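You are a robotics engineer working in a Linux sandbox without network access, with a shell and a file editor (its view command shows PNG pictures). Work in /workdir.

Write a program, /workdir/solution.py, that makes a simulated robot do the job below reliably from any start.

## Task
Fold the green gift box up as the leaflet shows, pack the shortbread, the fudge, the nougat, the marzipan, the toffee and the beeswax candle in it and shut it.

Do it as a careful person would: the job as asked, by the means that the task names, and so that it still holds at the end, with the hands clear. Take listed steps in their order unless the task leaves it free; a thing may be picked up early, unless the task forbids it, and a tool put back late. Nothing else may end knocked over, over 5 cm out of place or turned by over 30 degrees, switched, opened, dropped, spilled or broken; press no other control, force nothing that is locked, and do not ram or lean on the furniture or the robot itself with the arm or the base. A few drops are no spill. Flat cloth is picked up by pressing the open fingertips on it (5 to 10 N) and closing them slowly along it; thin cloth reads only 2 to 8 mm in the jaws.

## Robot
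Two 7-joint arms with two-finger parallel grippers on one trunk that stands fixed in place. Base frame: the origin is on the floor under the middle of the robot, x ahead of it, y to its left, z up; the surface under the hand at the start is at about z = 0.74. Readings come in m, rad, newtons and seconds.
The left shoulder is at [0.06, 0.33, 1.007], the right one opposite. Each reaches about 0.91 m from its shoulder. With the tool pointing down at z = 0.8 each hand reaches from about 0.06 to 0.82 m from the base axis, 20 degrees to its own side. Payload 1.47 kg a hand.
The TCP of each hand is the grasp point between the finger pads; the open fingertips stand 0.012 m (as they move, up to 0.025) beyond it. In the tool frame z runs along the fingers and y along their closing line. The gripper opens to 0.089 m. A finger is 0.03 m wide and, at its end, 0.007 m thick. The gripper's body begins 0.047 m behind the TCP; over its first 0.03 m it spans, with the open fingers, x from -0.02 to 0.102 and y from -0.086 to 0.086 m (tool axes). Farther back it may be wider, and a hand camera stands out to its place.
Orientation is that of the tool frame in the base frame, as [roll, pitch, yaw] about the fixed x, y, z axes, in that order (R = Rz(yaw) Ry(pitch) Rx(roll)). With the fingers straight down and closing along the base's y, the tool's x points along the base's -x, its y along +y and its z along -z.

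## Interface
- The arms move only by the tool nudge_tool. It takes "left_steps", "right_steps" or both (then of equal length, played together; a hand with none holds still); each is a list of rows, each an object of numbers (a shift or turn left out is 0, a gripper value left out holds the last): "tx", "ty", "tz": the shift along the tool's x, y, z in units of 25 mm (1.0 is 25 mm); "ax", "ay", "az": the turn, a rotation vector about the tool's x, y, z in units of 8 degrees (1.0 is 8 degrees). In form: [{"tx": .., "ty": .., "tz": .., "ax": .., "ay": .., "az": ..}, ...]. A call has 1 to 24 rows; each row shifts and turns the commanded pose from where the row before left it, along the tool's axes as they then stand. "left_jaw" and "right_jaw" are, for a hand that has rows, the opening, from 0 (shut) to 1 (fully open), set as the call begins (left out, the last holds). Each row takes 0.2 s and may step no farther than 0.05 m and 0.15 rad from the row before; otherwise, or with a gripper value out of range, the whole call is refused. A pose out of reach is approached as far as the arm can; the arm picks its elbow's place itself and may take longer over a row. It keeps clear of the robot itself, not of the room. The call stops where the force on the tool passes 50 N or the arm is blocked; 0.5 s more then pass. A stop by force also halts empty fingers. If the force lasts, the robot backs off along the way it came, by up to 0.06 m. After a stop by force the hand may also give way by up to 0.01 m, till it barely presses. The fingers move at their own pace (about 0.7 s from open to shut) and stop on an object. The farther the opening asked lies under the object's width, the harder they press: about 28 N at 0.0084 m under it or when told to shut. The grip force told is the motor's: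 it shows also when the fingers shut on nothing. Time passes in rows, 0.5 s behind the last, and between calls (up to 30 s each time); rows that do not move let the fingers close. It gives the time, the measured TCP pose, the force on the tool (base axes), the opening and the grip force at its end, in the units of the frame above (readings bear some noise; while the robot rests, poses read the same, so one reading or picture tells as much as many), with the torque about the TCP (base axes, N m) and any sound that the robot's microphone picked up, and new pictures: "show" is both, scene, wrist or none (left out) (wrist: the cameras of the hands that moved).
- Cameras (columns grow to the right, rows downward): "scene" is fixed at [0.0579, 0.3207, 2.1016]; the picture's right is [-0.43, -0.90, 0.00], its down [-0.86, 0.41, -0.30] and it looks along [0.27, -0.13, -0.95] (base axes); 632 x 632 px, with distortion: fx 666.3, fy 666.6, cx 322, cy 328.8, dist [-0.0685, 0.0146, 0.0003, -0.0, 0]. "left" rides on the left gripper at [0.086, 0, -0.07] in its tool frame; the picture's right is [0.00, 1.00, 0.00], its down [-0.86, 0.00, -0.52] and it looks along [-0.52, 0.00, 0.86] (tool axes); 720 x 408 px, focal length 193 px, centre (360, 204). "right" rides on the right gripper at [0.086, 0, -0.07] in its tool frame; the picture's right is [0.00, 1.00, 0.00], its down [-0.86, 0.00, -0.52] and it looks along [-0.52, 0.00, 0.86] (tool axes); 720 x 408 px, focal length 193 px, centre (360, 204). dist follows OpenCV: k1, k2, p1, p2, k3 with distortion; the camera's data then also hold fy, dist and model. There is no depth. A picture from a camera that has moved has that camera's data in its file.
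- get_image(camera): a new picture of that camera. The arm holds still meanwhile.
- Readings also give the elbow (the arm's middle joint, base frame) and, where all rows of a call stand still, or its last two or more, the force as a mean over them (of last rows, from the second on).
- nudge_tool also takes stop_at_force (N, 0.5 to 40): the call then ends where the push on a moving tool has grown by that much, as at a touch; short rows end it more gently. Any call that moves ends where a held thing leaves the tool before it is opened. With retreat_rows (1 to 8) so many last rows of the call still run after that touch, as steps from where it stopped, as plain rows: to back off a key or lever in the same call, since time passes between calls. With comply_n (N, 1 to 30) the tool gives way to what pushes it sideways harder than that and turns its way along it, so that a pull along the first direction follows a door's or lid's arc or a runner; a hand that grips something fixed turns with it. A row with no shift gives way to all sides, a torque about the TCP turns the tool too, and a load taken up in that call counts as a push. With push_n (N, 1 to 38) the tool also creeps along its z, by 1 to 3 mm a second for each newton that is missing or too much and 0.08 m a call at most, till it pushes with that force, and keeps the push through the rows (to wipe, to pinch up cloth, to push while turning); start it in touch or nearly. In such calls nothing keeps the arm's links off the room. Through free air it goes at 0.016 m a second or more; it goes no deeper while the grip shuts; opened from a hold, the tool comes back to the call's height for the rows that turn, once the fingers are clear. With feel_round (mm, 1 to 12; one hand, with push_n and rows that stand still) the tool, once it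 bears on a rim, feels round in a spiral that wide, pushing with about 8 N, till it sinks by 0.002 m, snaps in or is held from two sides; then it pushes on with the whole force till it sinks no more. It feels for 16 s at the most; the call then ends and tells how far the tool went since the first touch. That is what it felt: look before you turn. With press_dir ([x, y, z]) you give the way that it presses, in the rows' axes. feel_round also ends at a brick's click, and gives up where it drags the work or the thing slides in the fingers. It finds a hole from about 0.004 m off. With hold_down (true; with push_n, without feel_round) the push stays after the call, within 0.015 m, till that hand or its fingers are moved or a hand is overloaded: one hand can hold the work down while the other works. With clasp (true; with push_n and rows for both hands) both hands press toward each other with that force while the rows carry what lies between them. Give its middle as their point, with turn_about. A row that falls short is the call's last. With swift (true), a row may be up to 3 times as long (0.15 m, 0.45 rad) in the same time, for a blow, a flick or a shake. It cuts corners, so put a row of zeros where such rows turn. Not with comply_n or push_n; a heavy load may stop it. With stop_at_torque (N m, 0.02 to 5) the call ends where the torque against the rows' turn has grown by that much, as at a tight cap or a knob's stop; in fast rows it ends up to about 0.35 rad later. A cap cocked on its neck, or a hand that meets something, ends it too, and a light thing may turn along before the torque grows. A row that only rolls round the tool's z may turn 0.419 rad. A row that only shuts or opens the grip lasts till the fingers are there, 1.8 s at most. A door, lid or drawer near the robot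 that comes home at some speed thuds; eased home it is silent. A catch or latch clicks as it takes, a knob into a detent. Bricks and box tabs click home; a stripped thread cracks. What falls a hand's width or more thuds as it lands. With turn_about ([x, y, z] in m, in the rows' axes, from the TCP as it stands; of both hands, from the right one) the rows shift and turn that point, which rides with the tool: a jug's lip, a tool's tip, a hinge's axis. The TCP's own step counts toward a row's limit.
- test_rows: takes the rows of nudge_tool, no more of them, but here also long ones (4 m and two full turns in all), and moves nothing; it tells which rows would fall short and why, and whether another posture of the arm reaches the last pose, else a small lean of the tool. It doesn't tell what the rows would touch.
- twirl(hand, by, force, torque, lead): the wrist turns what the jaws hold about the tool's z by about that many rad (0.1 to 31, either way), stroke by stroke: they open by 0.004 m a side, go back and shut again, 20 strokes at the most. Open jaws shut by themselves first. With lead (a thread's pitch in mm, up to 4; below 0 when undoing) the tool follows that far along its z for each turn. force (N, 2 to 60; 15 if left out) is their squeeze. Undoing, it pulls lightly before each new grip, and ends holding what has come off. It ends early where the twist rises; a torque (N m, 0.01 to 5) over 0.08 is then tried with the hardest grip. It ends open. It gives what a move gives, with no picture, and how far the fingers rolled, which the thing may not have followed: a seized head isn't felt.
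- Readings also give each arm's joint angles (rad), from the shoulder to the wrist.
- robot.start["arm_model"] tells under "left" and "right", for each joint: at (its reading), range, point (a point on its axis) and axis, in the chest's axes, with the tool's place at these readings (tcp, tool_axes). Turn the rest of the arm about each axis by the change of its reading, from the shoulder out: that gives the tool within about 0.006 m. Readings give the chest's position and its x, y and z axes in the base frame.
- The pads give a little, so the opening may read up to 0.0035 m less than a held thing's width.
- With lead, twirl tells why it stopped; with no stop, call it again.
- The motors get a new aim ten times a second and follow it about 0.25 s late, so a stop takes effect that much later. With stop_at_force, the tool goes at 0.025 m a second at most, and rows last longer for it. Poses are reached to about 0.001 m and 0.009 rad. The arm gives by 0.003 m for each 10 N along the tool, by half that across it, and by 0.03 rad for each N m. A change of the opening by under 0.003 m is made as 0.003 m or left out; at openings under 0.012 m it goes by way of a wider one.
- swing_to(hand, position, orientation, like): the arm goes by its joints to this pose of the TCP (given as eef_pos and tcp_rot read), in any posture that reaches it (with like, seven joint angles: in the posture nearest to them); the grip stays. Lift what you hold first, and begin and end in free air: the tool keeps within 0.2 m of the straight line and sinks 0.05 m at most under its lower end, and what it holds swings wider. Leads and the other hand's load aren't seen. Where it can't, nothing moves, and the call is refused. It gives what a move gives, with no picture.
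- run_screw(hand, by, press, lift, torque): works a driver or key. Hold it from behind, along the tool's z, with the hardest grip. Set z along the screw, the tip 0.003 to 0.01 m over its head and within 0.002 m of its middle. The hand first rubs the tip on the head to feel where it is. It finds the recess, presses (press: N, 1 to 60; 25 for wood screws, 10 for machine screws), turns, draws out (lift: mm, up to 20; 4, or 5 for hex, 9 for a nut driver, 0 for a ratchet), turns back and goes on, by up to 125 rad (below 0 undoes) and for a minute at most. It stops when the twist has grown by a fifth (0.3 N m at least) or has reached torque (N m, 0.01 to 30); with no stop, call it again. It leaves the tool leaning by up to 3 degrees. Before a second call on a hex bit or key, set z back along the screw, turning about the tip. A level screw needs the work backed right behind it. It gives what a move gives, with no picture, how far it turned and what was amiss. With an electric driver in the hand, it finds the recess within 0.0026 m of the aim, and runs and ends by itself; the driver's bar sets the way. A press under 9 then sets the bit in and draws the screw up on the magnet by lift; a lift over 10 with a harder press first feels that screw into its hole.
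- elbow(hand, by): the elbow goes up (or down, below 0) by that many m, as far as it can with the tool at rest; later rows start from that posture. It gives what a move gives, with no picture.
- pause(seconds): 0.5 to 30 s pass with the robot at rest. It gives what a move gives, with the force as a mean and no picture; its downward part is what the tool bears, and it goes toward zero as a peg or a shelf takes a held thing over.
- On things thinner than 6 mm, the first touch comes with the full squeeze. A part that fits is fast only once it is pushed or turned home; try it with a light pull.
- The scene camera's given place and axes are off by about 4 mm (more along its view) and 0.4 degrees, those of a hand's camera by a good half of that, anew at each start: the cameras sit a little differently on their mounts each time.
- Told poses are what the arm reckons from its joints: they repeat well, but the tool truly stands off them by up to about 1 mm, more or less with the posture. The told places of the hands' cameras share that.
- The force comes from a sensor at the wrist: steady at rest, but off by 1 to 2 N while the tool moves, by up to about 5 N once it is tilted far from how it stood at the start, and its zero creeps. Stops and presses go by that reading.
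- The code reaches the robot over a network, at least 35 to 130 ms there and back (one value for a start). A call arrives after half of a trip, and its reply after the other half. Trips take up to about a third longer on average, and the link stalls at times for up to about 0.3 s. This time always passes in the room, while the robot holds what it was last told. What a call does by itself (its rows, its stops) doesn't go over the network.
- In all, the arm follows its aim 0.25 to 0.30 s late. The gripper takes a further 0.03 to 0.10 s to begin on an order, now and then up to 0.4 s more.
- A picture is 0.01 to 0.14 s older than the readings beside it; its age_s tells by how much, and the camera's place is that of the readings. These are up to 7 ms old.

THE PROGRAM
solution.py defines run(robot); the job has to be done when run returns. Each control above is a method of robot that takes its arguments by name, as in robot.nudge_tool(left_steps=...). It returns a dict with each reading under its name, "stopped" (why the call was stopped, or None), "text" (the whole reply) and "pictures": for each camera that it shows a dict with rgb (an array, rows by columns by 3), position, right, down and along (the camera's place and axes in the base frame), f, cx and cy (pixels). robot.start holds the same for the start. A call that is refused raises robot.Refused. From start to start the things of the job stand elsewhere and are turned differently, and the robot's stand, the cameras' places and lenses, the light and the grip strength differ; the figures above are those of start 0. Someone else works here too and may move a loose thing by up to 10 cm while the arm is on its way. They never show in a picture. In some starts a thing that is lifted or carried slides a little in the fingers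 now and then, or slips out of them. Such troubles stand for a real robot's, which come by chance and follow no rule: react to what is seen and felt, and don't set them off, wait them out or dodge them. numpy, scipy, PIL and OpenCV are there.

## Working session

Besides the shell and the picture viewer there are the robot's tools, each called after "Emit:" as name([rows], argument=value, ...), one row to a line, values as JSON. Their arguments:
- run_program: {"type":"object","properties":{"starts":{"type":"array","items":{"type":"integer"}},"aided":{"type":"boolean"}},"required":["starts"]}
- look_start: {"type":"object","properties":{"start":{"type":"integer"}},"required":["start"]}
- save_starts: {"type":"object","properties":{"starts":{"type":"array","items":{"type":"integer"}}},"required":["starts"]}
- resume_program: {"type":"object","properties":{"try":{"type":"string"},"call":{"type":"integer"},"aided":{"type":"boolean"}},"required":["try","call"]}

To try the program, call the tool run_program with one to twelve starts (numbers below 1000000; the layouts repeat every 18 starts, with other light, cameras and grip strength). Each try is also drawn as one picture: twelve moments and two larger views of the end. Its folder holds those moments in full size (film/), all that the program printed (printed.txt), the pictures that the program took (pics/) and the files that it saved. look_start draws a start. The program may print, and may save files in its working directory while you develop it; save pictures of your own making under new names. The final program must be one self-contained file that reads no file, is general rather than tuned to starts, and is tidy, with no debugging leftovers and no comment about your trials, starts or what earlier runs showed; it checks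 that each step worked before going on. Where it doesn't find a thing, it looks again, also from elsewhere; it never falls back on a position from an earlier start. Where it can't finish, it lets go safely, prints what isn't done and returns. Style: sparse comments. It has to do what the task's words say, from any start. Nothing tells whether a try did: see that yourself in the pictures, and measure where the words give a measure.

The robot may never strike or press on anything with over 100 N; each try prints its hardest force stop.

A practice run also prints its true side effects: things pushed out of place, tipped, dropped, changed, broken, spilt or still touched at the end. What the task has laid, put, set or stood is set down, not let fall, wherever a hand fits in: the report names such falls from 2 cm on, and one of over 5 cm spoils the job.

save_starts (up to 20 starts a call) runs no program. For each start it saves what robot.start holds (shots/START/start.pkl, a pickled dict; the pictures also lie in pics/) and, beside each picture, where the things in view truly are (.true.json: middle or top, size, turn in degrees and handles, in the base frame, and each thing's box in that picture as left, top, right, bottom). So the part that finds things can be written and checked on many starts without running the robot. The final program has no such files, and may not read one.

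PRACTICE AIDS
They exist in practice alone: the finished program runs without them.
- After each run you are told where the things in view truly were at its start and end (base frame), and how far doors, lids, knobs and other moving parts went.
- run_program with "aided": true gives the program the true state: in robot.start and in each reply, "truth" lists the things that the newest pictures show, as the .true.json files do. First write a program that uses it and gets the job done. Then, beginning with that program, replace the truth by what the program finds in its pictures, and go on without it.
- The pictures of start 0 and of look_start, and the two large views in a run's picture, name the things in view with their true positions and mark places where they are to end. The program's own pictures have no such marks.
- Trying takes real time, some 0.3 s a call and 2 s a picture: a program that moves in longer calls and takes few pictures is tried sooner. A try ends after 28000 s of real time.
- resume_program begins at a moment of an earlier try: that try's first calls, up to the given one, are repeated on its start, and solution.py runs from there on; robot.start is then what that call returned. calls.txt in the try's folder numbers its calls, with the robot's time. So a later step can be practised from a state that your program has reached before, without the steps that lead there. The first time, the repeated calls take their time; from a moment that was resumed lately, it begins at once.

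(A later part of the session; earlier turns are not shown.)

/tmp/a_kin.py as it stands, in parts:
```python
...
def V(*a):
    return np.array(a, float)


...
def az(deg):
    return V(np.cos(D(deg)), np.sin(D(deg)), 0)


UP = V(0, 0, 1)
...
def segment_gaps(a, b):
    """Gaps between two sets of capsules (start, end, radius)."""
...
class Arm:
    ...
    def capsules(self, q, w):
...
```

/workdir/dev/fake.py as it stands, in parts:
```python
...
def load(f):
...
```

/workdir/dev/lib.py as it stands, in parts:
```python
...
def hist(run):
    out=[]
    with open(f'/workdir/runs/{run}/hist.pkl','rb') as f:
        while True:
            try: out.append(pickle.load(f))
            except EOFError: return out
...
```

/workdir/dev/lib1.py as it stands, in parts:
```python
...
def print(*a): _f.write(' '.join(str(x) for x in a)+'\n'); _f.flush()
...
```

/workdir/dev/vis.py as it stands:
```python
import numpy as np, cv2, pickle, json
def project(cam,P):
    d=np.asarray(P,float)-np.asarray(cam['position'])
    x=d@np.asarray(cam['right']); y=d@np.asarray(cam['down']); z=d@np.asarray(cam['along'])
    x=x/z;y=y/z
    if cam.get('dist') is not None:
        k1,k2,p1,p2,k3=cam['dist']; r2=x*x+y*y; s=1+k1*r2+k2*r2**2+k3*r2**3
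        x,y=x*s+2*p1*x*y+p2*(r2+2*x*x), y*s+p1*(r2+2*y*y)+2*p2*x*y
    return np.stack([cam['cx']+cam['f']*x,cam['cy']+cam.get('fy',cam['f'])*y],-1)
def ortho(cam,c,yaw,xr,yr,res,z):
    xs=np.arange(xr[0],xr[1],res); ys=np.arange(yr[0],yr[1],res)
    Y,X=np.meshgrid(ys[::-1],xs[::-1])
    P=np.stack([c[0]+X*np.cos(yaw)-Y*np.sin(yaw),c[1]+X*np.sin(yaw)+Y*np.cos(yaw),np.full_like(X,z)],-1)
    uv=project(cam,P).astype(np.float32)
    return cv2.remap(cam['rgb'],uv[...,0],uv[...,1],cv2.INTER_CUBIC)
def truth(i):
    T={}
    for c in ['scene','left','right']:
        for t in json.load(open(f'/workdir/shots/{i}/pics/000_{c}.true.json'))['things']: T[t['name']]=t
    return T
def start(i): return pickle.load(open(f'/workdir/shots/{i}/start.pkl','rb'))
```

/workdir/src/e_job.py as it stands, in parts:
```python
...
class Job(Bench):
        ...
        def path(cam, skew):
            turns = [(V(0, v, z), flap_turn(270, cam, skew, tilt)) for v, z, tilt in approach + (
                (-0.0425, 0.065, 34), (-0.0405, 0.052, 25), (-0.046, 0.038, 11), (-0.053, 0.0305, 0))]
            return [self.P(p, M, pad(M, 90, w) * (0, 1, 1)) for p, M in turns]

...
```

```bash
cd /workdir && sed -n 1,110p src/b_eyes.py; sed -n 1,161p src/a_kin.py | grep -n "def give" -A22; for d in runs/0[3-6]*_start*; do [ -f $d/log.txt ] && grep -E "^#[0-9]+ L t" $d/log.txt | tail -1 | sed "s|^|$d |" | cut -c1-90; done | awk '{print}' | tail -90
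```

```text
TABLE = 0.74
STAND = 0.27
CARD = 0.003
HALF_U, HALF_V = 0.0965, 0.0768
LOCKED = {'front wall': 89.5, 'wall top': 88, 'inner wall': 91.5, 'front ear': 89.5, 'side': 89.5}
THINGS = {'shortbread': (0.058, 0.036, 0.02), 'fudge': (0.056, 0.03, 0.02), 'nougat': (0.058, 0.026, 0.02),
          'marzipan': (0.052, 0.028, 0.019), 'toffee': (0.043, 0.043, 0.019), 'beeswax candle': (0.038, 0.038, 0.021)}
# The least brightness, then rows of saturation, lowest hue and highest hue.
COLOURS = {'shortbread': (0.3, (0, -90, 270), (0.07, -90, 270), (0.12, 25, 90), (0.4, 36, 52)),
           'fudge': (0.15, (0.15, 5, 24), (1, 0, 9)),
           'nougat': (0.15, (0.15, 175, 230), (0.9, 175, 230)),
           'marzipan': (0.15, (0.12, -35, 18), (0.3, -28, 11), (0.45, -22, 3), (0.7, -12, 2)),
           'toffee': (0.05, (0.25, 18, 27.5), (0.7, 15, 26), (1, 8, 25)),
           'beeswax candle': (0.15, (0.4, 42, 70), (0.75, 35, 60), (1, 26, 52))}


def radial(out, deg):
    return az(out) * np.cos(D(deg)) + UP * np.sin(D(deg))


class Thing(namedtuple('Thing', 'score middle yaw size')):
    """A sighting: how sure it is (up to 1), the middle of the foot, the yaw, and the size as the thing lies."""

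    @property
    def round(self):
        return self.size[0] == self.size[1]

    def beside(self, P):
        """How far points lie outside the footprint."""
        q = np.abs((P - self.middle) @ rot(UP, self.yaw))[..., :2]
        return np.linalg.norm(q, axis=-1) - self.size[0] / 2 if self.round else (q - V(*self.size[:2]) / 2).max(-1)

    def outline(self):
        half = V(*self.size) / 2
        ring = np.clip([az(a) * (half[0] if self.round else 0.04) for a in range(0, 360, 10)], -half, half)
        return self.middle + ring @ rot(UP, self.yaw).T + self.size[2] * UP

    def near(self, other, gap):
        turn = 0 if self.round else (self.yaw - other.yaw + 90) % 180 - 90
        return self.size == other.size and np.linalg.norm(self.middle - other.middle) < gap and abs(turn) < 12


def blank():
    """The flat blank's panels in the box's frame: name -> (parent, outline); the first edge is the crease."""
    band = lambda u, v0, v1, u1=None: [(-u, v0), (u, v0), (u1 or u, v1), (-(u1 or u), v1)]
    panels = {'base': (None, band(HALF_U, HALF_V, -HALF_V)),
              'front wall': ('base', band(HALF_U, -HALF_V, -0.1247)),
              'wall top': ('front wall', band(0.0935, -0.1247, -0.1316)),
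              'inner wall': ('wall top', band(0.0935, -0.1316, -0.1785, 0.092)),
              'back wall': (None, band(HALF_U, HALF_V, 0.125)),
              'lid': ('back wall', band(0.0925, 0.125, 0.269)),
              'tuck': ('lid', band(0.088, 0.269, 0.31, 0.076))}
    for s, end in ((-1, 'near'), (1, 'far')):
        for name, parent, outline in (
                ('side', 'base', [(HALF_U, -0.0733), (HALF_U, 0.0733), (0.1455, 0.0733), (0.1455, -0.0733)]),
                ('front ear', end + ' side', [(0.0985, -0.0733), (0.1435, -0.0733), (0.1435, -0.1135), (0.1335, -0.1335), (0.0985, -0.1335)]),
                ('back ear', end + ' side', [(0.0985, 0.0733), (0.1435, 0.0733), (0.1435, 0.11), (0.1335, 0.13), (0.0985, 0.13)]),
                ('wing', 'lid', [(0.0925, 0.131), (0.0925, 0.262), (0.1325, 0.248), (0.1325, 0.176), (0.1205, 0.156), (0.1055, 0.139)])):
            panels[f'{end} {name}'] = parent, [(s * u, v) for u, v in outline]
    return panels


class Box:
    """The box as hinged panels. Its state is x, y, yaw and the angle of each crease (degrees)."""

    def __init__(self):
        panels = blank()
        self.names = list(panels)
        self.parent = [self.names.index(p) if p else -1 for p, _ in panels.values()]
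        self.faces = np.tile(V([0, 0, 1, -CARD], [0, 0, -1, 0]), (len(panels), 4, 1))
        self.crease, rim = [], []
        for k, (_, outline) in enumerate(panels.values()):
            C = np.c_[outline, np.full(len(outline), CARD / 2)]
            for e, (a, b) in enumerate(zip(C, np.roll(C, -1, 0))):
                out = unit(np.cross(b - a, UP))
                out *= np.sign(out @ (a - C.mean(0)))
                self.faces[k, e] = *out, -out @ a
                if e == 0:
                    self.crease.append((a, np.cross(UP, out)))
                n = round(np.linalg.norm(b - a) / 0.007)
                rim += [(k, e, a + (b - a) * (i + 0.5) / n + z * UP, out) for i in range(n) for z in (-CARD / 2, CARD / 2)]
        self.panel, side, self.rim, self.out = (np.array(x) for x in zip(*rim))
        joined = (self.faces @ np.c_[self.rim + 0.001 * self.out, np.ones(len(side))].T < 1e-9).all(1).any(0)
        votes = np.zeros(self.faces.shape[:2])
        np.add.at(votes, (self.panel, side), joined - 0.5)
        self.green = votes >= 0
        self.state, self.locked = np.zeros(3 + len(panels)), False

    def slot(self, name):
        return 3 + self.names.index(name)

    def __getitem__(self, name):
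        return self.state[self.slot(name)]

    def __setitem__(self, name, angle):
        self.state[self.slot(name)] = angle

    def hangs_on(self, name):
        """For each point of the outline, whether it moves with that crease."""
        moves = []
        for own, parent in zip(self.names, self.parent):
            moves.append(own == name or (parent >= 0 and moves[parent]))
        return np.array(moves)[self.panel[1::2]]

    def spread(self, state, angle):
        """How far a state may be off: by angle for the creases that have been folded and that the lock does not hold."""
        held = tuple(LOCKED) if self.locked and state[self.slot('front wall')] > 80 else ()
        return np.r_[0.02, 0.02, 5, [angle * (self[name] != 0 and not name.endswith(held)) for name in self.names]]
128:    def give(self, q, force, torque):
129-        p, M, P, A = self.fk(q)
130-        J, z = np.vstack([np.cross(A, p - P).T, A.T]), M[:, 2]
131-        d = J @ (GIVE * (J.T @ np.r_[force, torque]))
132-        return d[:3] + 0.00017 * force + 0.00011 * z * (z @ force), d[3:] + 0.029 * torque
133-
134-    def capsules(self, q, w):
135-        p, M, P, A = self.fk(q)
136-        sh, el, wr, fl, z = P[1], P[3], P[5], P[6], M[:, 2]
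137-        up, fore, s2, s4, s6 = (self.side * A[i] for i in (2, 4, 1, 3, 5))
138-        C = [(sh - 0.25 * UP, sh, 0.06), (sh, sh + 0.075 * s2, 0.057),
139-             (sh + 0.07 * s2, sh + 0.07 * s2 + 0.13 * up, 0.055), (sh + 0.14 * up, el, 0.06),
140-             (el - 0.07 * s4, el + 0.01 * s4, 0.055), (el - 0.07 * s4, wr - 0.24 * fore - 0.05 * s4, 0.052),
141-             (wr - 0.3 * fore, wr - 0.15 * fore, 0.048), (wr - 0.15 * fore, wr - 0.08 * fore - 0.05 * s6, 0.04),
142-             (wr - 0.08 * fore - 0.05 * s6, wr - 0.055 * s6, 0.037), (wr - 0.055 * s6, wr + 0.005 * s6, 0.045),
143-             (wr, fl - 0.097 * z, 0.046), (fl - 0.105 * z, fl - 0.01 * z, 0.043)]
144-        e = tip_ext(w)
145-        T = [((0.035, 0, -0.125), (0.09, 0, -0.075), 0.011), ((0.09, 0, -0.072), (0.09, 0, -0.072), 0.021),
146-             ((-0.033, 0, -0.115), (-0.033, 0, -0.09), 0.024)]
147-        for s in (-1, 1):
148-            knuckle = (0, s * (0.042 + 0.37 * w), -0.047 - 0.1 * w)
149-            T += [((0, s * 0.018, -0.125), (0, s * 0.028, -0.077), 0.034), ((0, s * 0.035, -0.075), knuckle, 0.013),
150-                  (knuckle, (0, s * (w / 2 + 0.008), e - 0.045), 0.013)]
runs/039_start6 #192 L t=282.6 l p=[ 82.3 -70.5  48.4] F=[-6.1 -1.3 29.2]  fbe=85 ffe=90 f
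runs/039_start9 #227 L t=350.4 l p=[ 82.8 -70.   50.4] F=[-8.3 -0.7 31.7]  ffe=90 fs=89 fw
runs/040_start0 #210 L t=331.4 l p=[ 83.  -70.9  48.3] F=[-7.  -1.2 28.5]  fbe=86 ffe=90 f
runs/040_start11 #191 L t=289.4 l p=[ 83.9 -70.3  50.6] F=[-6.6 -0.  28.7]  ffe=90 fs=89 f
runs/040_start14 #206 L t=290.8 l p=[ 83.1 -70.1  46.9] F=[-5.9 -0.8 29.5]  fbe=86 ffe=90 
runs/040_start19 #190 L t=284.2 l p=[ 82.5 -69.9  50.6] F=[-7.4 -0.1 30.5]  ffe=90 fs=89 f
runs/040_start21 #204 L t=310.4 l p=[ 82.5 -71.2  47.9] F=[-6.7 -1.8 30.9]  fbe=84 ffe=90 
runs/040_start25 #187 L t=288.1 l p=[ 83.9 -70.1  50.4] F=[-6.7  1.1 30.8]  ffe=90 fs=89 f
runs/040_start26 #207 L t=322.6 l p=[ 84.8 -69.9  51.1] F=[-4.9  1.  29.4]  ffe=90 fs=89 f
runs/040_start30 #192 L t=278.1 l p=[ 83.9 -70.2  51.2] F=[-7.1  0.9 30.6]  ffe=90 fs=89 f
runs/040_start31 #193 L t=282.8 l p=[ 83.  -71.3  48. ] F=[-7.5 -0.9 31. ]  fbe=87 ffe=90 
runs/040_start4 #220 L t=340.3 l p=[ 83.4 -68.1  48.7] F=[-6.5  3.4 30.4]  ffe=90 fs=89 fw
runs/040_start5 #227 L t=317.7 l p=[ 83.  -70.2  49.2] F=[-8.6 -1.5 30.4]  fbe=83 ffe=90 f
runs/040_start9 #205 L t=300.0 l p=[ 81.9 -70.1  48.7] F=[-8.5 -1.  29.7]  fbe=86 ffe=90 f
runs/041_start21 #200 L t=310.6 l p=[ 82.2 -70.4  47.9] F=[-6.7  0.  31.9]  fbe=83 ffe=90 
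runs/041_start24 #199 L t=295.8 l p=[ 83.5 -70.1  50.9] F=[-4.9  1.3 28.5]  ffe=90 fs=89 f
runs/041_start26 #186 L t=286.6 l p=[ 83.7 -70.9  48.3] F=[-5.8 -1.2 28.1]  fbe=82 ffe=90 
runs/041_start28 #192 L t=308.8 l p=[ 83.3 -70.6  50.7] F=[-7.4  0.6 30.9]  ffe=90 fs=89 f
runs/041_start33 #196 L t=315.4 l p=[ 83.2 -70.   48.1] F=[-7.9  0.5 33.6]  fbe=82 ffe=90 
runs/041_start34 #203 L t=314.5 l p=[ 82.5 -70.4  47.4] F=[-6.1 -2.4 32.8]  fbe=84 ffe=90 
runs/041_start35 #186 L t=332.1 l p=[ 84.5 -69.5  50.1] F=[-6.1 -1.3 30.4]  ffe=90 fs=89 f
runs/041_start36 #210 L t=332.3 l p=[ 81.8 -69.8  47.4] F=[-6.7 -1.7 30.8]  fbe=82 ffe=90 
runs/041_start4 #456 L t=695.5 l p=[ 80.5 -70.5  48.5] F=[-8.4 -0.4 30.7]  fbe=83 ffe=90 f
runs/041_start41 #223 L t=310.8 l p=[ 84.6 -68.   49.4] F=[-5.1  1.  27.2]  fbe=84 ffe=90 
runs/041_start47 #201 L t=322.3 l p=[ 84.1 -69.   49.8] F=[-2.5  0.1 27.6]  fbe=86 ffe=90 
runs/045_start35 #291 L t=469.9 l p=[ 82.  -70.   48.1] F=[-8.1 -0.4 29.2]  ffe=90 fs=89 f
runs/046_start55 #189 L t=286.4 l p=[ 83.6 -70.2  47.7] F=[-6.5 -0.1 31.3]  fbe=90 ffe=90 
runs/046_start56 #223 L t=367.3 l p=[ 83.9 -70.1  50.8] F=[-7.   0.3 29.4]  ffe=90 fs=89 f
runs/046_start58 #204 L t=320.2 l p=[ 86.5 -60.7  37.9] F=[ 2.2  6.6 17.7]  fbe=90 ffe=90 
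runs/046_start59 #198 L t=306.0 l p=[ 82.5 -70.7  49.8] F=[-5.8 -2.  27.5]  fbe=90 ffe=90 
runs/046_start61 #189 L t=287.1 l p=[ 83.7 -70.1  50.5] F=[-7.2  0.3 31.1]  ffe=90 fs=89 f
runs/046_start63 #212 L t=331.9 l p=[ 83.3 -70.5  47.8] F=[-5.9 -1.8 28.6]  fbe=90 ffe=90 
runs/046_start64 #183 L t=287.0 l p=[ 83.7 -69.5  50.5] F=[-7.3 -0.2 29.7]  ffe=90 fs=89 f
runs/046_start65 #817 L t=1248.4 l p=[ 82.2 -70.7  50.2] F=[-5.5  0.7 29.7]  ffe=90 fs=90 
runs/046_start66 #188 L t=294.7 l p=[ 81.6 -70.1  48.8] F=[-7.4 -0.2 33. ]  fbe=90 ffe=90 
runs/046_start67 #195 L t=291.8 l p=[ 81.6 -70.8  47.9] F=[-7.1 -1.2 30.2]  fbe=90 ffe=90 
runs/046_start68 #195 L t=317.3 l p=[ 83.3 -69.7  46.8] F=[-6.9 -0.8 28.8]  fbe=90 ffe=90 
runs/046_start69 #186 L t=299.5 l p=[ 83.  -71.1  50.7] F=[-6.8  0.8 32.5]  ffe=90 fs=89 f
runs/052_start61 #203 L t=305.7 l p=[ 82.4 -69.9  50.6] F=[-7.5  1.6 31. ]  ffe=90 fs=89 f
runs/052_start64 #253 L t=429.2 l p=[ 82.7 -69.8  51. ] F=[-7.2  1.8 29.8]  ffe=90 fs=90 f
runs/052_start65 #233 L t=362.1 l p=[ 83.6 -70.7  48. ] F=[-6.4 -1.4 30.8]  fbe=90 ffe=90 
runs/052_start72 #217 L t=347.1 l p=[ 82.9 -68.8  47.9] F=[-5.7  0.5 26.4]  fbe=90 ffe=90 
runs/052_start73 #196 L t=286.0 l p=[ 83.7 -67.6  48.4] F=[-5.6  2.2 29.4]  ffe=90 fs=89 f
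runs/052_start74 #256 L t=429.5 l p=[ 84.5 -62.   37.1] F=[-0.4  6.3 15.8]  fbe=89 ffe=90 
runs/052_start75 #221 L t=332.6 l p=[ 82.8 -70.   50.8] F=[-6.9  0.3 30. ]  ffe=90 fs=90 f
runs/052_start77 #209 L t=308.1 l p=[ 85.  -69.5  50.6] F=[-7.2  0.6 31.1]  ffe=90 fs=89 f
runs/052_start78 #213 L t=335.9 l p=[ 83.4 -68.6  47.4] F=[-7.9 -0.1 32. ]  fbe=91 ffe=90 
runs/052_start80 #198 L t=306.1 l p=[ 81.8 -70.2  50.4] F=[-8.   1.4 32.9]  ffe=90 fs=89 f
runs/052_start88 #200 L t=307.4 l p=[ 83.3 -69.1  50.8] F=[-6.6  0.  29.4]  ffe=90 fs=89 f
runs/052_start89 #343 L t=484.7 l p=[ 82.4 -69.   47.4] F=[-6.5 -0.9 26.2]  ffe=90 fs=89 f
runs/056_start100 #210 L t=315.5 l p=[ 83.3 -70.3  50.9] F=[-6.8  0.5 31.4]  ffe=90 fs=89 
runs/056_start102 #217 L t=333.3 l p=[ 83.7 -69.9  50.8] F=[-7.   0.2 29.4]  ffe=90 fs=89 
runs/056_start103 #206 L t=291.6 l p=[ 83.1 -71.2  48. ] F=[-7.8 -0.2 32.7]  fbe=90 ffe=90
runs/056_start104 #206 L t=315.0 l p=[ 83.7 -70.9  48.5] F=[-7.1 -1.2 33.2]  fbe=90 ffe=90
runs/056_start105 #193 L t=288.9 l p=[ 84.2 -69.6  50.5] F=[-6.6  0.1 30. ]  ffe=90 fs=89 
runs/056_start107 #214 L t=316.6 l p=[ 83.2 -71.3  50.3] F=[-7.9  0.5 32.6]  ffe=90 fs=89 
runs/056_start110 #239 L t=354.3 l p=[ 82.5 -70.8  48. ] F=[-5.1 -1.5 27.5]  fbe=90 ffe=90
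runs/056_start91 #202 L t=316.2 l p=[ 82.9 -69.8  50.3] F=[-5.7 -0.1 32.6]  ffe=90 fs=89 f
runs/056_start92 #227 L t=363.9 l p=[ 80.7 -69.4  48.3] F=[-5.1 -1.1 25.9]  ffe=90 fs=89 f
runs/056_start93 #206 L t=313.9 l p=[ 83.5 -70.3  48. ] F=[-6.5  0.7 33.2]  fbe=90 ffe=90 
runs/056_start94 #205 L t=357.9 l p=[ 85.4 -67.9  48.8] F=[-4.8  1.  28.3]  ffe=90 fs=89 f
runs/056_start99 #205 L t=313.4 l p=[ 83.8 -69.5  50.6] F=[-4.1  0.  30.3]  ffe=90 fs=89 f
runs/057_start100 #201 L t=304.5 l p=[ 84.1 -70.   50.5] F=[-7.4  0.1 32.1]  ffe=90 fs=89 
runs/057_start120 #215 L t=310.1 l p=[ 83.1 -69.9  50.8] F=[-5.8 -0.1 28.7]  ffe=90 fs=89 
runs/057_start121 #202 L t=309.0 l p=[ 81.9 -69.8  50.8] F=[-6.5  0.5 31.1]  ffe=90 fs=89 
runs/057_start122 #210 L t=315.2 l p=[ 82.5 -69.9  50.7] F=[-8.7  0.6 31.9]  ffe=90 fs=89 
runs/057_start123 #203 L t=309.9 l p=[ 82.2 -71.1  48. ] F=[-6.6 -0.3 30.3]  fbe=90 ffe=90
runs/057_start124 #220 L t=309.3 l p=[ 83.7 -69.8  51.1] F=[-7.8  0.4 30.9]  ffe=90 fs=89 
runs/057_start125 #234 L t=354.5 l p=[ 85.1 -69.3  50.4] F=[-6.6  0.9 31.6]  ffe=90 fs=89 
runs/057_start128 #190 L t=303.6 l p=[ 82.5 -69.6  47.9] F=[-6.9 -0.2 29.6]  fbe=90 ffe=90
runs/057_start129 #200 L t=324.1 l p=[ 83.5 -68.8  47. ] F=[-5.   0.8 30.3]  fbe=90 ffe=90
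runs/057_start136 #203 L t=330.0 l p=[ 83.7 -68.9  49.2] F=[-5.2  1.5 27.4]  ffe=90 fs=89 
runs/057_start143 #232 L t=349.1 l p=[ 83.3 -68.3  48.2] F=[-5.   1.8 26.5]  ffe=90 fs=89 
runs/057_start92 #200 L t=339.4 l p=[ 82.8 -70.2  48.1] F=[-5.8 -1.1 28.7]  fbe=90 ffe=90 
runs/058_start124 #218 L t=320.8 l p=[ 83.2 -69.2  50.9] F=[-7.  -0.4 29.9]  ffe=90 fs=89 
runs/058_start125 #204 L t=320.2 l p=[ 85.2 -67.2  48.5] F=[-4.8  1.2 27.5]  ffe=90 fs=89 
runs/058_start126 #217 L t=341.9 l p=[ 82.2 -69.9  48.5] F=[-6.5 -1.5 28.1]  fbe=90 ffe=90
runs/058_start127 #193 L t=324.8 l p=[ 82.2 -70.2  50.9] F=[-6.1  0.5 29. ]  ffe=90 fs=89 
runs/058_start130 #210 L t=362.1 l p=[ 81.9 -70.3  51.2] F=[-7.  -0.  28.1]  ffe=90 fs=89 
runs/058_start131 #233 L t=373.6 l p=[ 83.3 -70.5  50.8] F=[-6.4  0.1 29.4]  ffe=90 fs=89 
runs/058_start132 #208 L t=316.6 l p=[ 86.  -70.1  50.7] F=[-6.  -0.1 31.2]  ffe=90 fs=89 
runs/058_start133 #207 L t=315.8 l p=[ 82.8 -69.6  51. ] F=[-6.8  1.4 29.6]  ffe=90 fs=89 
runs/058_start134 #207 L t=330.7 l p=[ 82.8 -70.5  50.7] F=[-6.4  1.3 32.7]  ffe=90 fs=89 
runs/058_start135 #225 L t=368.0 l p=[ 83.4 -70.3  47.5] F=[-6.6 -2.1 32.6]  fbe=90 ffe=90
runs/058_start137 #224 L t=334.8 l p=[ 83.5 -70.6  48.3] F=[-8.4 -0.9 32.3]  fbe=90 ffe=90
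runs/058_start143 #214 L t=332.1 l p=[ 83.7 -67.9  48.4] F=[-6.   1.5 27.1]  ffe=90 fs=89 
runs/060_start201 #193 L t=332.9 l p=[ 83.1 -69.9  50.9] F=[-6.9  0.6 31.8]  
runs/060_start202 #196 L t=320.4 l p=[ 83.4 -68.9  51.1] F=[-7.7  1.2 29.3]  
runs/060_start205 #248 L t=379.0 l p=[ 82.3 -69.8  48.3] F=[-6.8 -0.8 28.3]  
runs/060_start211 #221 L t=361.6 l p=[ 83.3 -70.6  48.6] F=[-5.2 -1.4 27.9]  
```

```bash
cd /workdir && ls runs/085_start309 | head; cat runs/085_start309/report.txt 2>/dev/null | head -40; ls shots | head -80 | tr '\n' ' '; cat dev/at.py; grep -n "STEP\|berth\|RETRY\|stopped" runs/085_start309/log.txt | cut -c1-150
```

```text
calls.txt
film
film.png
hist.pkl
log.txt
pics
printed.txt
solution.py
0 1 10 11 12 13 14 15 16 17 2 20 214 3 35 36 4 47 5 6 7 8 9 900 901 902 903 904 905 906 907 908 909 910 911 912 913 914 915 916 917 918 919 920 921 922 923 924 925 926 927 928 929 930 931 932 933 934 935 936 937 938 939 940 941 942 943 944 945 946 947 948 949 950 951 952 953 954 955 956 """at(run, call): an offline Job at that moment, on a kinematic fake robot"""
import sys,os,pickle; sys.path.insert(0,'/workdir/dev')
import numpy as np, fake, lib
def at(run,n,vision=False):
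    os.makedirs('/tmp/dry/at',exist_ok=True); os.chdir('/tmp/dry/at')
    H=lib.hist(run); f=fake.Fake(int(run.split('start')[1])%18); G=fake.load(f)
    o=[r for r in H if r[0]=='call' and r[1]<=n][-1][4]; job=[r for r in H if r[0]=='job' and r[1]<=n][-1]
    f.start=dict(f.start,**o)
    for h in f.arm:
        f.q[h]=np.array(o[h+'_joint angles']); f.w[h]=o[h+'_gripper_width']; f.cmd[h]=(np.array(o[h+'_eef_pos']),fake.Rot.from_euler('xyz',o[h+'_tcp_rot']).as_matrix())
    j=G['Job'](f); g=j.g; things=dict(job[2])
    for r in H:
        if r[0]=='spot' and job[1]<r[1]<=n and r[9][0]>.42: things[r[2]]=r[9]
    j.things={k:G['Thing'](*t) for k,t in things.items()}
    (g.fence,g.slopes),j.box.state=job[4],job[8]; j.box.locked=j.box['front wall']>80; j.creases=['back wall']
    j.moored={k:j.box.state[:3].copy() for k in G['MOORINGS']}
    return j,G,f
12:STEP feeling for the card ('left',)
17:STEP feeling for the card ('right',)
22:STEP folding the near side ('near side',)
34:STEP folding the far side ('far side',)
35:berth [0.425 0.122 6.176] [-0.02   0.045  0.   ]
51:STEP folding an ear (1,)
59:STEP folding an ear (-1,)
67:STEP folding an ear (-1,)
74:STEP folding an ear (1,)
81:STEP creasing the inner wall ('inner wall',)
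92:STEP raising the front wall ()
100:STEP locking the front wall ()
135:STEP seating the front wall ('base',)
136:berth [0.387 0.169 5.867] [ 0.06 -0.09  0.  ]
147:STEP creasing the back wall ()
157:STEP folding the far wing ('far wing',)
169:STEP folding the near wing ('near wing',)
182:STEP folding the tuck ('tuck',)
193:STEP setting the tray down ('base',)
200:STEP packing the shortbread ('shortbread',)
213:RETRY None
231:STEP packing the fudge ('fudge',)
246:   stopped: stopped in row 9 (right hand): the force on the tool changed by as much as was asked; the commanded pose now lies on the row's line, a
249:STEP packing the nougat ('nougat',)
264:STEP packing the marzipan ('marzipan',)
279:STEP packing the toffee ('toffee',)
289:   stopped: stopped in row 6 (right hand): the held thing left the tool; the commanded pose is now the measured one
290:RETRY None
303:STEP packing the beeswax candle ('beeswax candle',)
322:STEP shutting the lid ()
```

```bash
cd /workdir && ls shots/3 shots/3/pics; python - <<'E'
import json,glob
for f in glob.glob('/workdir/shots/3/pics/*scene*.true.json'):
    d=json.load(open(f))
    for t in (d if isinstance(d,list) else d.get('things',d)):
        if 'now' not in t: print({k:v for k,v in t.items() if k not in('box',)})
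E
```

```text
shots/3:
pics
start.pkl

shots/3/pics:
000_left.json
000_left.png
000_left.true.json
000_right.json
000_right.png
000_right.true.json
000_scene.json
000_scene.png
000_scene.true.json
{'name': 'green gift box', 'centre': [0.421, 0.12, 0.741], 'size': [0.193, 0.153, 0.003], 'yaw': 6.0, 'tilt': 0, 'foot_top_z': [0.74, 0.743]}
{'name': 'shortbread', 'centre': [0.309, -0.157, 0.75], 'size': [0.058, 0.036, 0.02], 'yaw': 174.0, 'tilt': 0, 'foot_top_z': [0.74, 0.76]}
{'name': 'green gift box inside', 'top': [0.421, 0.122, 0.743], 'size': [0.166, 0.116], 'yaw': 6.0}
{'name': 'fudge', 'centre': [0.313, -0.075, 0.75], 'size': [0.056, 0.03, 0.02], 'yaw': -84.0, 'tilt': 0, 'foot_top_z': [0.74, 0.76]}
{'name': 'nougat', 'centre': [0.259, -0.07, 0.75], 'size': [0.058, 0.026, 0.02], 'yaw': -96.0, 'tilt': 0, 'foot_top_z': [0.74, 0.76]}
{'name': 'marzipan', 'centre': [0.376, -0.163, 0.749], 'size': [0.052, 0.028, 0.019], 'yaw': 100.0, 'tilt': 0, 'foot_top_z': [0.74, 0.759]}
{'name': 'toffee', 'centre': [0.414, -0.238, 0.749], 'size': [0.043, 0.043, 0.019], 'yaw': -97.0, 'tilt': 0, 'foot_top_z': [0.74, 0.759]}
{'name': 'beeswax candle', 'centre': [0.287, -0.229, 0.75], 'size': [0.038, 0.038, 0.021], 'yaw': 101.0, 'tilt': 0, 'foot_top_z': [0.74, 0.761]}
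{'name': 'orange flat plug', 'centre': [0.403, -0.343, 0.745], 'size': [0.017, 0.011, 0.048], 'yaw': -95.0, 'tilt': 90, 'foot_top_z': [0.74, 0.751]}
{'name': 'brushroll leaflet', 'centre': [0.652, -0.2, 0.873], 'size': [0.42, 0.193, 0.265], 'yaw': 85.0, 'tilt': 0, 'foot_top_z': [0.74, 1.005]}
{'name': 'orange round plug', 'centre': [0.4, -0.389, 0.746], 'size': [0.013, 0.012, 0.048], 'yaw': -95.0, 'tilt': 90, 'foot_top_z': [0.74, 0.752]}
{'name': 'orange charging lead', 'centre': [0.303, -0.358, 0.742], 'corners': [[0.243, -0.334, 0.742], [0.244, -0.369, 0.742], [0.378, -0.387, 0.746], [0.381, -0.341, 0.745]], 'top_z': 0.746}
```

View /workdir/runs/085_start309/film.png

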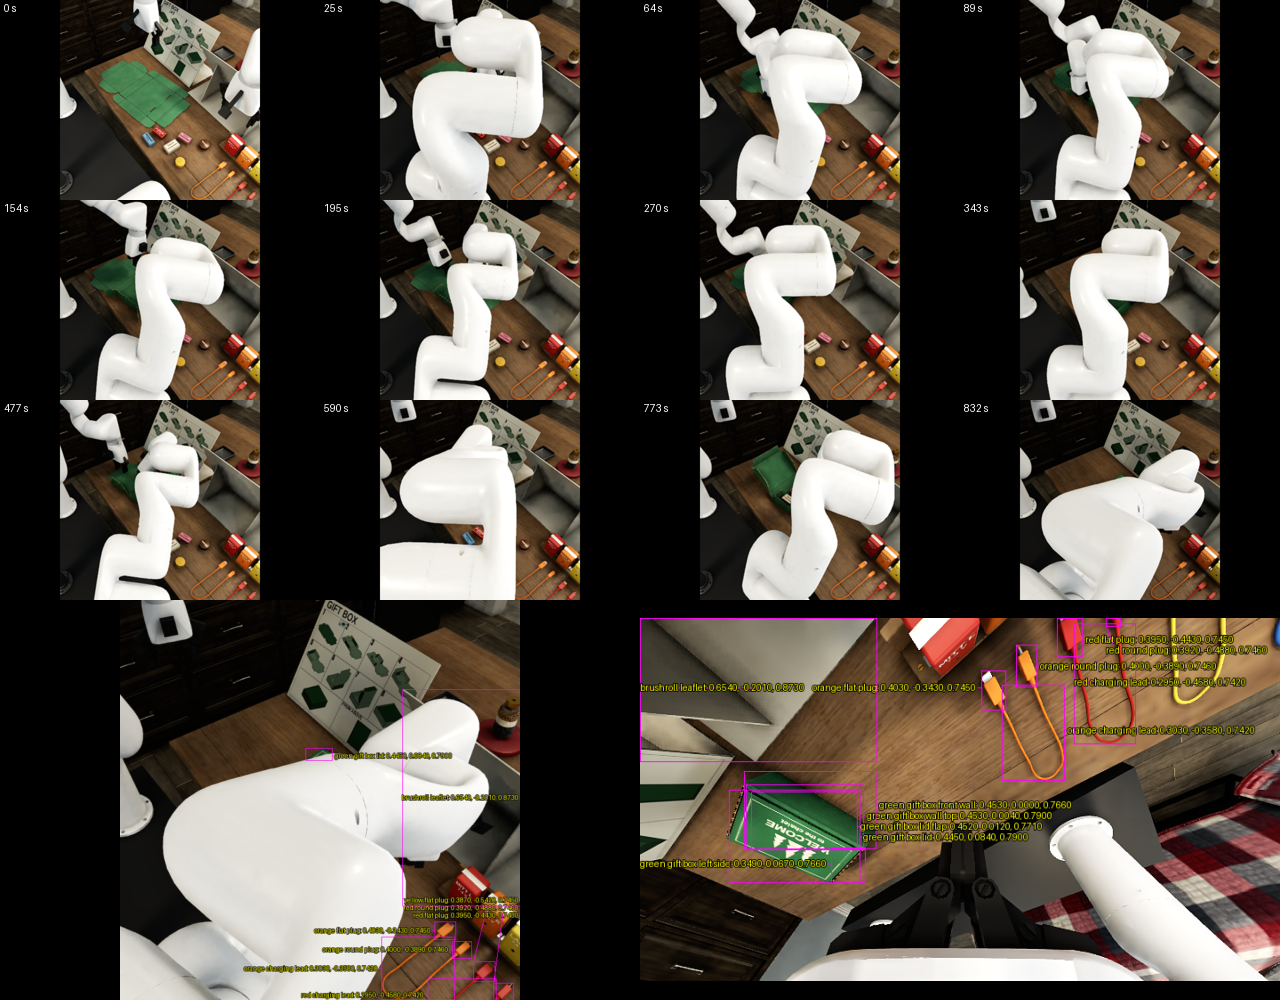

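```bash
cd /workdir && cat > /tmp/near.py <<'E'
import sys; sys.path.insert(0,'dev')
from lib import *
run=sys.argv[1]
H=hist(run); st=start(3)
arm={h:Arm(st,h) for h in (L,R)}
c=V(0.652,-0.2,0); a=az(85); n=az(175)
for inset in (0.0,):
    e0=c+n*(0.0965-inset)-0.21*a+1.005*UP; e1=e0+0.42*a
    print(e0,e1)
    out=[]
    for r in H:
        if r[0]=='call':
            o=r[4]
            for h in (L,R):
                body=arm[h].capsules(np.array(o[h+'_joint angles']),o[h+'_gripper_width'])
                g=segment_gaps(body,(e0[None],e1[None],np.zeros(1)))
                out.append((g.min(),r[1],h,int(g.argmin()),o[h+'_eef_pos'],o[h+'_ft_force']))
    for x in sorted(out)[:14]: print(x)
job=[r for r in H if r[0]=='job'][-1]
print(np.c_[job[4][0][:,:2],job[4][1]][::4])
E
python /tmp/near.py 085_start309; sed -n 1,12p runs/085_start309/log.txt; sed -n 200,340p runs/085_start309/log.txt | grep -v spot | cut -c1-140
```

```text
[ 0.538 -0.401  1.005] [0.574 0.018 1.005]
(np.float64(-0.008949331654317626), 115, 'right', 9, [0.5534, 0.1101, 0.7737], [0.3, 0.0, -0.5])
(np.float64(0.0022922722702549136), 411, 'right', 15, [0.4957, -0.2164, 0.9297], [-0.3, -0.7, 0.0])
(np.float64(0.014218764709935348), 455, 'right', 11, [0.5113, -0.0373, 0.8318], [-0.2, -0.3, -0.1])
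(np.float64(0.0223161817823177), 459, 'right', 9, [0.5013, 0.0507, 0.7701], [-0.6, -0.8, 1.0])
(np.float64(0.0223161817823177), 460, 'right', 9, [0.5013, 0.0507, 0.7701], [-0.2, -0.4, 0.0])
(np.float64(0.02240887762054175), 378, 'right', 11, [0.5111, -0.032, 0.8353], [-0.4, -0.1, -0.5])
(np.float64(0.034509221239794705), 302, 'right', 9, [0.4622, 0.249, 0.8286], [0.5, 0.0, -0.7])
(np.float64(0.03453784314384213), 458, 'right', 9, [0.5012, 0.0506, 0.7972], [0.0, -0.5, -0.1])
(np.float64(0.03502064325684498), 303, 'right', 9, [0.4621, 0.2493, 0.8287], [0.6, -0.1, -0.6])
(np.float64(0.03502064325684498), 304, 'right', 9, [0.4621, 0.2492, 0.8287], [0.6, 0.0, -0.6])
(np.float64(0.036964862816140115), 461, 'right', 11, [0.5011, 0.0503, 0.8503], [-0.2, -0.4, 0.0])
(np.float64(0.037524367371481154), 282, 'right', 9, [0.4608, 0.2519, 0.8315], [0.6, 0.3, -0.8])
(np.float64(0.03759594527692356), 283, 'right', 9, [0.4608, 0.2519, 0.8316], [0.4, 0.1, -0.8])
(np.float64(0.03861218399720114), 426, 'right', 14, [0.4797, -0.0133, 0.9306], [-0.2, -0.1, 0.0])
[[ 0.65  -0.442  0.14 ]
 [ 0.578 -0.394  0.14 ]
 [ 0.546 -0.346  0.14 ]
 [ 0.55  -0.298  0.14 ]
 [ 0.554 -0.25   0.14 ]
 [ 0.558 -0.202  0.14 ]
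 [ 0.558 -0.154  0.14 ]
 [ 0.566 -0.106  0.14 ]
 [ 0.57  -0.058  0.14 ]
 [ 0.574 -0.01   0.14 ]
 [ 0.61   0.038  0.14 ]
 [ 0.61   0.086  0.5  ]
 [ 0.614  0.134  0.5  ]
 [ 0.618  0.182  0.5  ]
 [ 0.622  0.23   0.5  ]
 [ 0.622  0.278  0.5  ]
 [ 0.63   0.326  0.5  ]
 [ 0.63   0.374  0.5  ]]
#5 spot1 shortbread 0.89 local [-141.6 -257.5    0. ] 174.0
#5 spot1 fudge 0.76 local [-129.6 -176.3    0. ] 94.0
#5 spot1 nougat 0.74 local [-183.7 -164.     0. ] 84.0
#5 spot1 marzipan 0.75 local [ -75.5 -271.     0. ] 104.0
#5 spot1 toffee 0.82 local [ -42.9 -348.5    0. ] 0
#5 spot1 candle 0.89 local [-171.4 -327.     0. ] 0
arrange left score 1.00 cost 0.00 0 moves 1 129.0
arrange right score 1.00 cost 0.04 0 moves 1 -111.0
arrange left score 1.00 cost 0.00 0 moves 1 49.0
arrange right score 1.00 cost 0.00 0 moves 1 -61.0
#13 see survey t=27.9 agree=[785.  21.] d=[0. 0. 0.] 
STEP feeling for the card ('left',)
STEP packing the shortbread ('shortbread',)
arrange right score 1.00 cost 0.00 0 moves 1 -171.0
straighten right [ 1.2  -0.93 -0.54  2.78 -0.45  1.24 -2.38]
arrange right score 1.00 cost 0.00 0 moves 1 -171.0
arrange right score 1.00 cost 0.68 0 moves 1 -12.0
RETRY None
arrange right score 1.00 cost 0.04 0 moves 1 -141.0
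arrange right score 1.00 cost 0.04 0 moves 1 -141.0
straighten right [-0.6  -0.5   1.04  2.38  0.49  1.08  2.49]
arrange right score 1.00 cost 1.82 0 moves 1 -10.0
#334 grip 0.036 0.036 18.9 t=557.0 r p=[-217.8 -189.7    2.3] F=[-0.1 -0.2 -0.1]  
arrange right score 1.00 cost 0.00 0 moves 1 -90.0
#338 see () t=561.9 agree=[71.  5.] d=[ 0.3 -0.4  0.2] fw=90 wt=88 iw=92 bw=39 tuck=43 ns=90 nfe=90 nbe=84 nwg=96 fs=90 ffe=90 fbe=89 fwg=93
#340 set 0.036 18.3 t=566.8 r p=[-52.2  28.1   5.5] F=[-0.1  0.   0.2]  
STEP packing the fudge ('fudge',)
arrange right score 1.00 cost 0.00 0 moves 1 -171.0
straighten right [ 1.26 -0.6  -0.44  2.64 -0.28  1.07 -2.37]
arrange right score 1.00 cost 0.00 0 moves 1 -171.0
arrange right score 1.00 cost 0.55 0 moves 1 -0.0
#356 grip 0.056 0.0547 12.5 t=598.2 r p=[-148.9 -135.8    0.1] F=[-0.1  0.   0.1]  
arrange right score 1.00 cost 0.00 0 moves 1 0.0
#360 see () t=601.6 agree=[104.  24.] d=[0.4 0.9 0.1] fw=90 wt=88 iw=92 bw=39 tuck=39 ns=90 nfe=90 nbe=85 nwg=96 fs=90 ffe=90 fbe=87 fwg=94
   stopped: stopped in row 9 (right hand): the force on the tool changed by as much as was asked; the commanded pose now lies on the row's l
#362 set 0.0547 12.1 t=606.9 r p=[ 1.6 32.8  2.9] F=[-0.6 -0.3  1.1]  
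STEP packing the nougat ('nougat',)
arrange right score 1.00 cost 0.00 0 moves 1 -171.0
arrange right score 1.00 cost 0.00 0 moves 1 -171.0
arrange right score 1.00 cost 0.76 0 moves 1 78.0
#376 grip 0.026 0.0252 15.4 t=631.8 r p=[-201.6 -125.6    7.5] F=[ 0.1 -0.1 -0.1]  
arrange right score 1.00 cost 0.00 0 moves 1 90.0
#380 see () t=635.9 agree=[63.  7.] d=[-1.1 -0.4 -0.3] fw=90 wt=88 iw=92 bw=39 tuck=37 ns=90 nfe=90 nbe=85 nwg=96 fs=90 ffe=90 fbe=87 fwg=94
#382 set 0.0252 15.2 t=641.4 r p=[52.3 27.3 10.4] F=[0.  0.1 1.6]  
STEP packing the marzipan ('marzipan',)
arrange right score 1.00 cost 0.04 0 moves 1 -141.0
arrange right score 1.00 cost 0.00 0 moves 1 -171.0
straighten right [ 1.06 -0.07 -0.56  2.21 -0.04  0.99 -2.88]
arrange right score 1.00 cost 0.13 0 moves 1 -86.0
#399 grip 0.028 0.028 16.1 t=681.1 r p=[ -94.1 -230.4    6.5] F=[-0.  -0.  -0.1]  
arrange right score 1.00 cost 0.00 0 moves 1 -90.0
#403 see () t=684.5 agree=[66. 19.] d=[ 0.4 -0.5  0.2] fw=90 wt=88 iw=92 bw=40 tuck=34 ns=90 nfe=90 nbe=85 nwg=96 fs=90 ffe=90 fbe=87 fwg=94
#405 set 0.028 16.0 t=690.2 r p=[  3.7 -30.4   9.5] F=[-0.9  0.2  3.5]  
STEP packing the toffee ('toffee',)
arrange right score 1.00 cost 0.00 0 moves 1 -171.0
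arrange right score 1.00 cost 0.04 0 moves 1 -141.0
arrange right score 1.00 cost 0.48 0 moves 1 84.0
#419 grip 0.043 0.0424 18.5 t=714.6 r p=[ -64.8 -308.     5.2] F=[ 0.   0.  -0.2]  
arrange right score 1.00 cost 0.00 0 moves 1 90.0
   stopped: stopped in row 6 (right hand): the held thing left the tool; the commanded pose is now the measured one
RETRY None
arrange right score 1.00 cost 0.00 0 moves 1 -171.0
arrange right score 1.00 cost 0.00 0 moves 1 -171.0
arrange right score 1.00 cost 0.46 0 moves 1 174.0
#433 grip 0.043 0.0428 18.6 t=735.9 r p=[ -57.6 -191.6    2.3] F=[-0.1  0.2  0.1]  
arrange right score 1.00 cost 0.00 0 moves 1 90.0
#437 see () t=740.8 agree=[70.  5.] d=[-0.3  0.5 -0.1] fw=90 wt=88 iw=92 bw=40 tuck=31 ns=90 nfe=90 nbe=85 nwg=96 fs=90 ffe=90 fbe=87 fwg=94
#439 set 0.0428 18.3 t=745.5 r p=[-50.9 -32.    5.3] F=[-0.2  0.2  0.4]  
STEP packing the beeswax candle ('beeswax candle',)
arrange right score 1.00 cost 0.04 0 moves 1 -141.0
arrange right score 1.00 cost 0.04 0 moves 1 -141.0
arrange right score 1.00 cost 0.16 0 moves 1 -96.0
#453 grip 0.038 0.0372 18.0 t=768.7 r p=[-189.8 -286.     2.5] F=[-0.4 -0.2  3.1]  
arrange right score 1.00 cost 0.00 0 moves 1 -90.0
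#457 see () t=773.0 agree=[78. 13.] d=[-0.1  0.   0.1] fw=90 wt=88 iw=92 bw=41 tuck=28 ns=90 nfe=90 nbe=85 nwg=96 fs=90 ffe=90 fbe=88 fwg=94
#459 set 0.0372 17.8 t=777.7 r p=[ 53.3 -31.3   5.6] F=[-0.5 -0.5  1.1]  
arrange right score 1.00 cost 0.00 0 moves 1 -96.0
STEP shutting the lid ()
arrange left score 1.00 cost 0.00 0.15 moves 2 hold (0, -0.0974, 0.04) -90.0 [30. -0.  0.]
#468 see () t=789.9 agree=[160.  28.] d=[ 0.1 -0.7 -0.5] fw=90 wt=88 iw=92 bw=40 tuck=29 ns=90 nfe=90 nbe=85 nwg=97 fs=90 ffe=90 fbe=88 fwg=
#470 hold t=793.1 r p=[ -1.  -98.   37.8] F=[ 0.4 -0.3  6.2]  
#471 hold t=793.9 r p=[ -1.1 -98.   37.5] F=[0.9 0.  9.7]  
#473 see () t=793.9 agree=[109.  28.] d=[-1.1  1.  -0.2] fw=90 wt=88 iw=92 bw=41 tuck=28 ns=90 nfe=90 nbe=85 nwg=98 fs=90 ffe=90 fbe=88 fwg=
#476 pushed t=803.1 l p=[-0.4 43.7 67. ] F=[0.2 0.7 1.1]  
#477 cradle t=804.5 l p=[ 0.3 36.5 53. ] F=[ 0.2 -0.1  1.6]  
#478 outside t=807.1 r p=[   0.4 -120.1   83.7] F=[-0.2 -0.1 -0.1]  
#479 tucked t=810.3 r p=[ -0.  -77.6  54. ] F=[-0.5 -2.7  0.1]  
#480 down t=812.0 l p=[ 0.9 37.4 38.7] F=[-0.5  1.5  3.5]  
#482 home t=818.4 r p=[ -0.5 -59.3  52.6] F=[-3.2 -2.3  8.4]  
#487 see ('back wall', 'lid', 'tuck') t=825.4 agree=[206.   7.] d=[1.5 0.7 0.2] fw=90 wt=88 iw=92 bw=87 lid=92 tuck=87 ns=90 nfe=90 nbe=90 n
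arrange left score 1.00 cost 0.00 0 moves 1 64.0
arrange right score 1.00 cost 0.00 0 moves 1 -46.0
DONE
```

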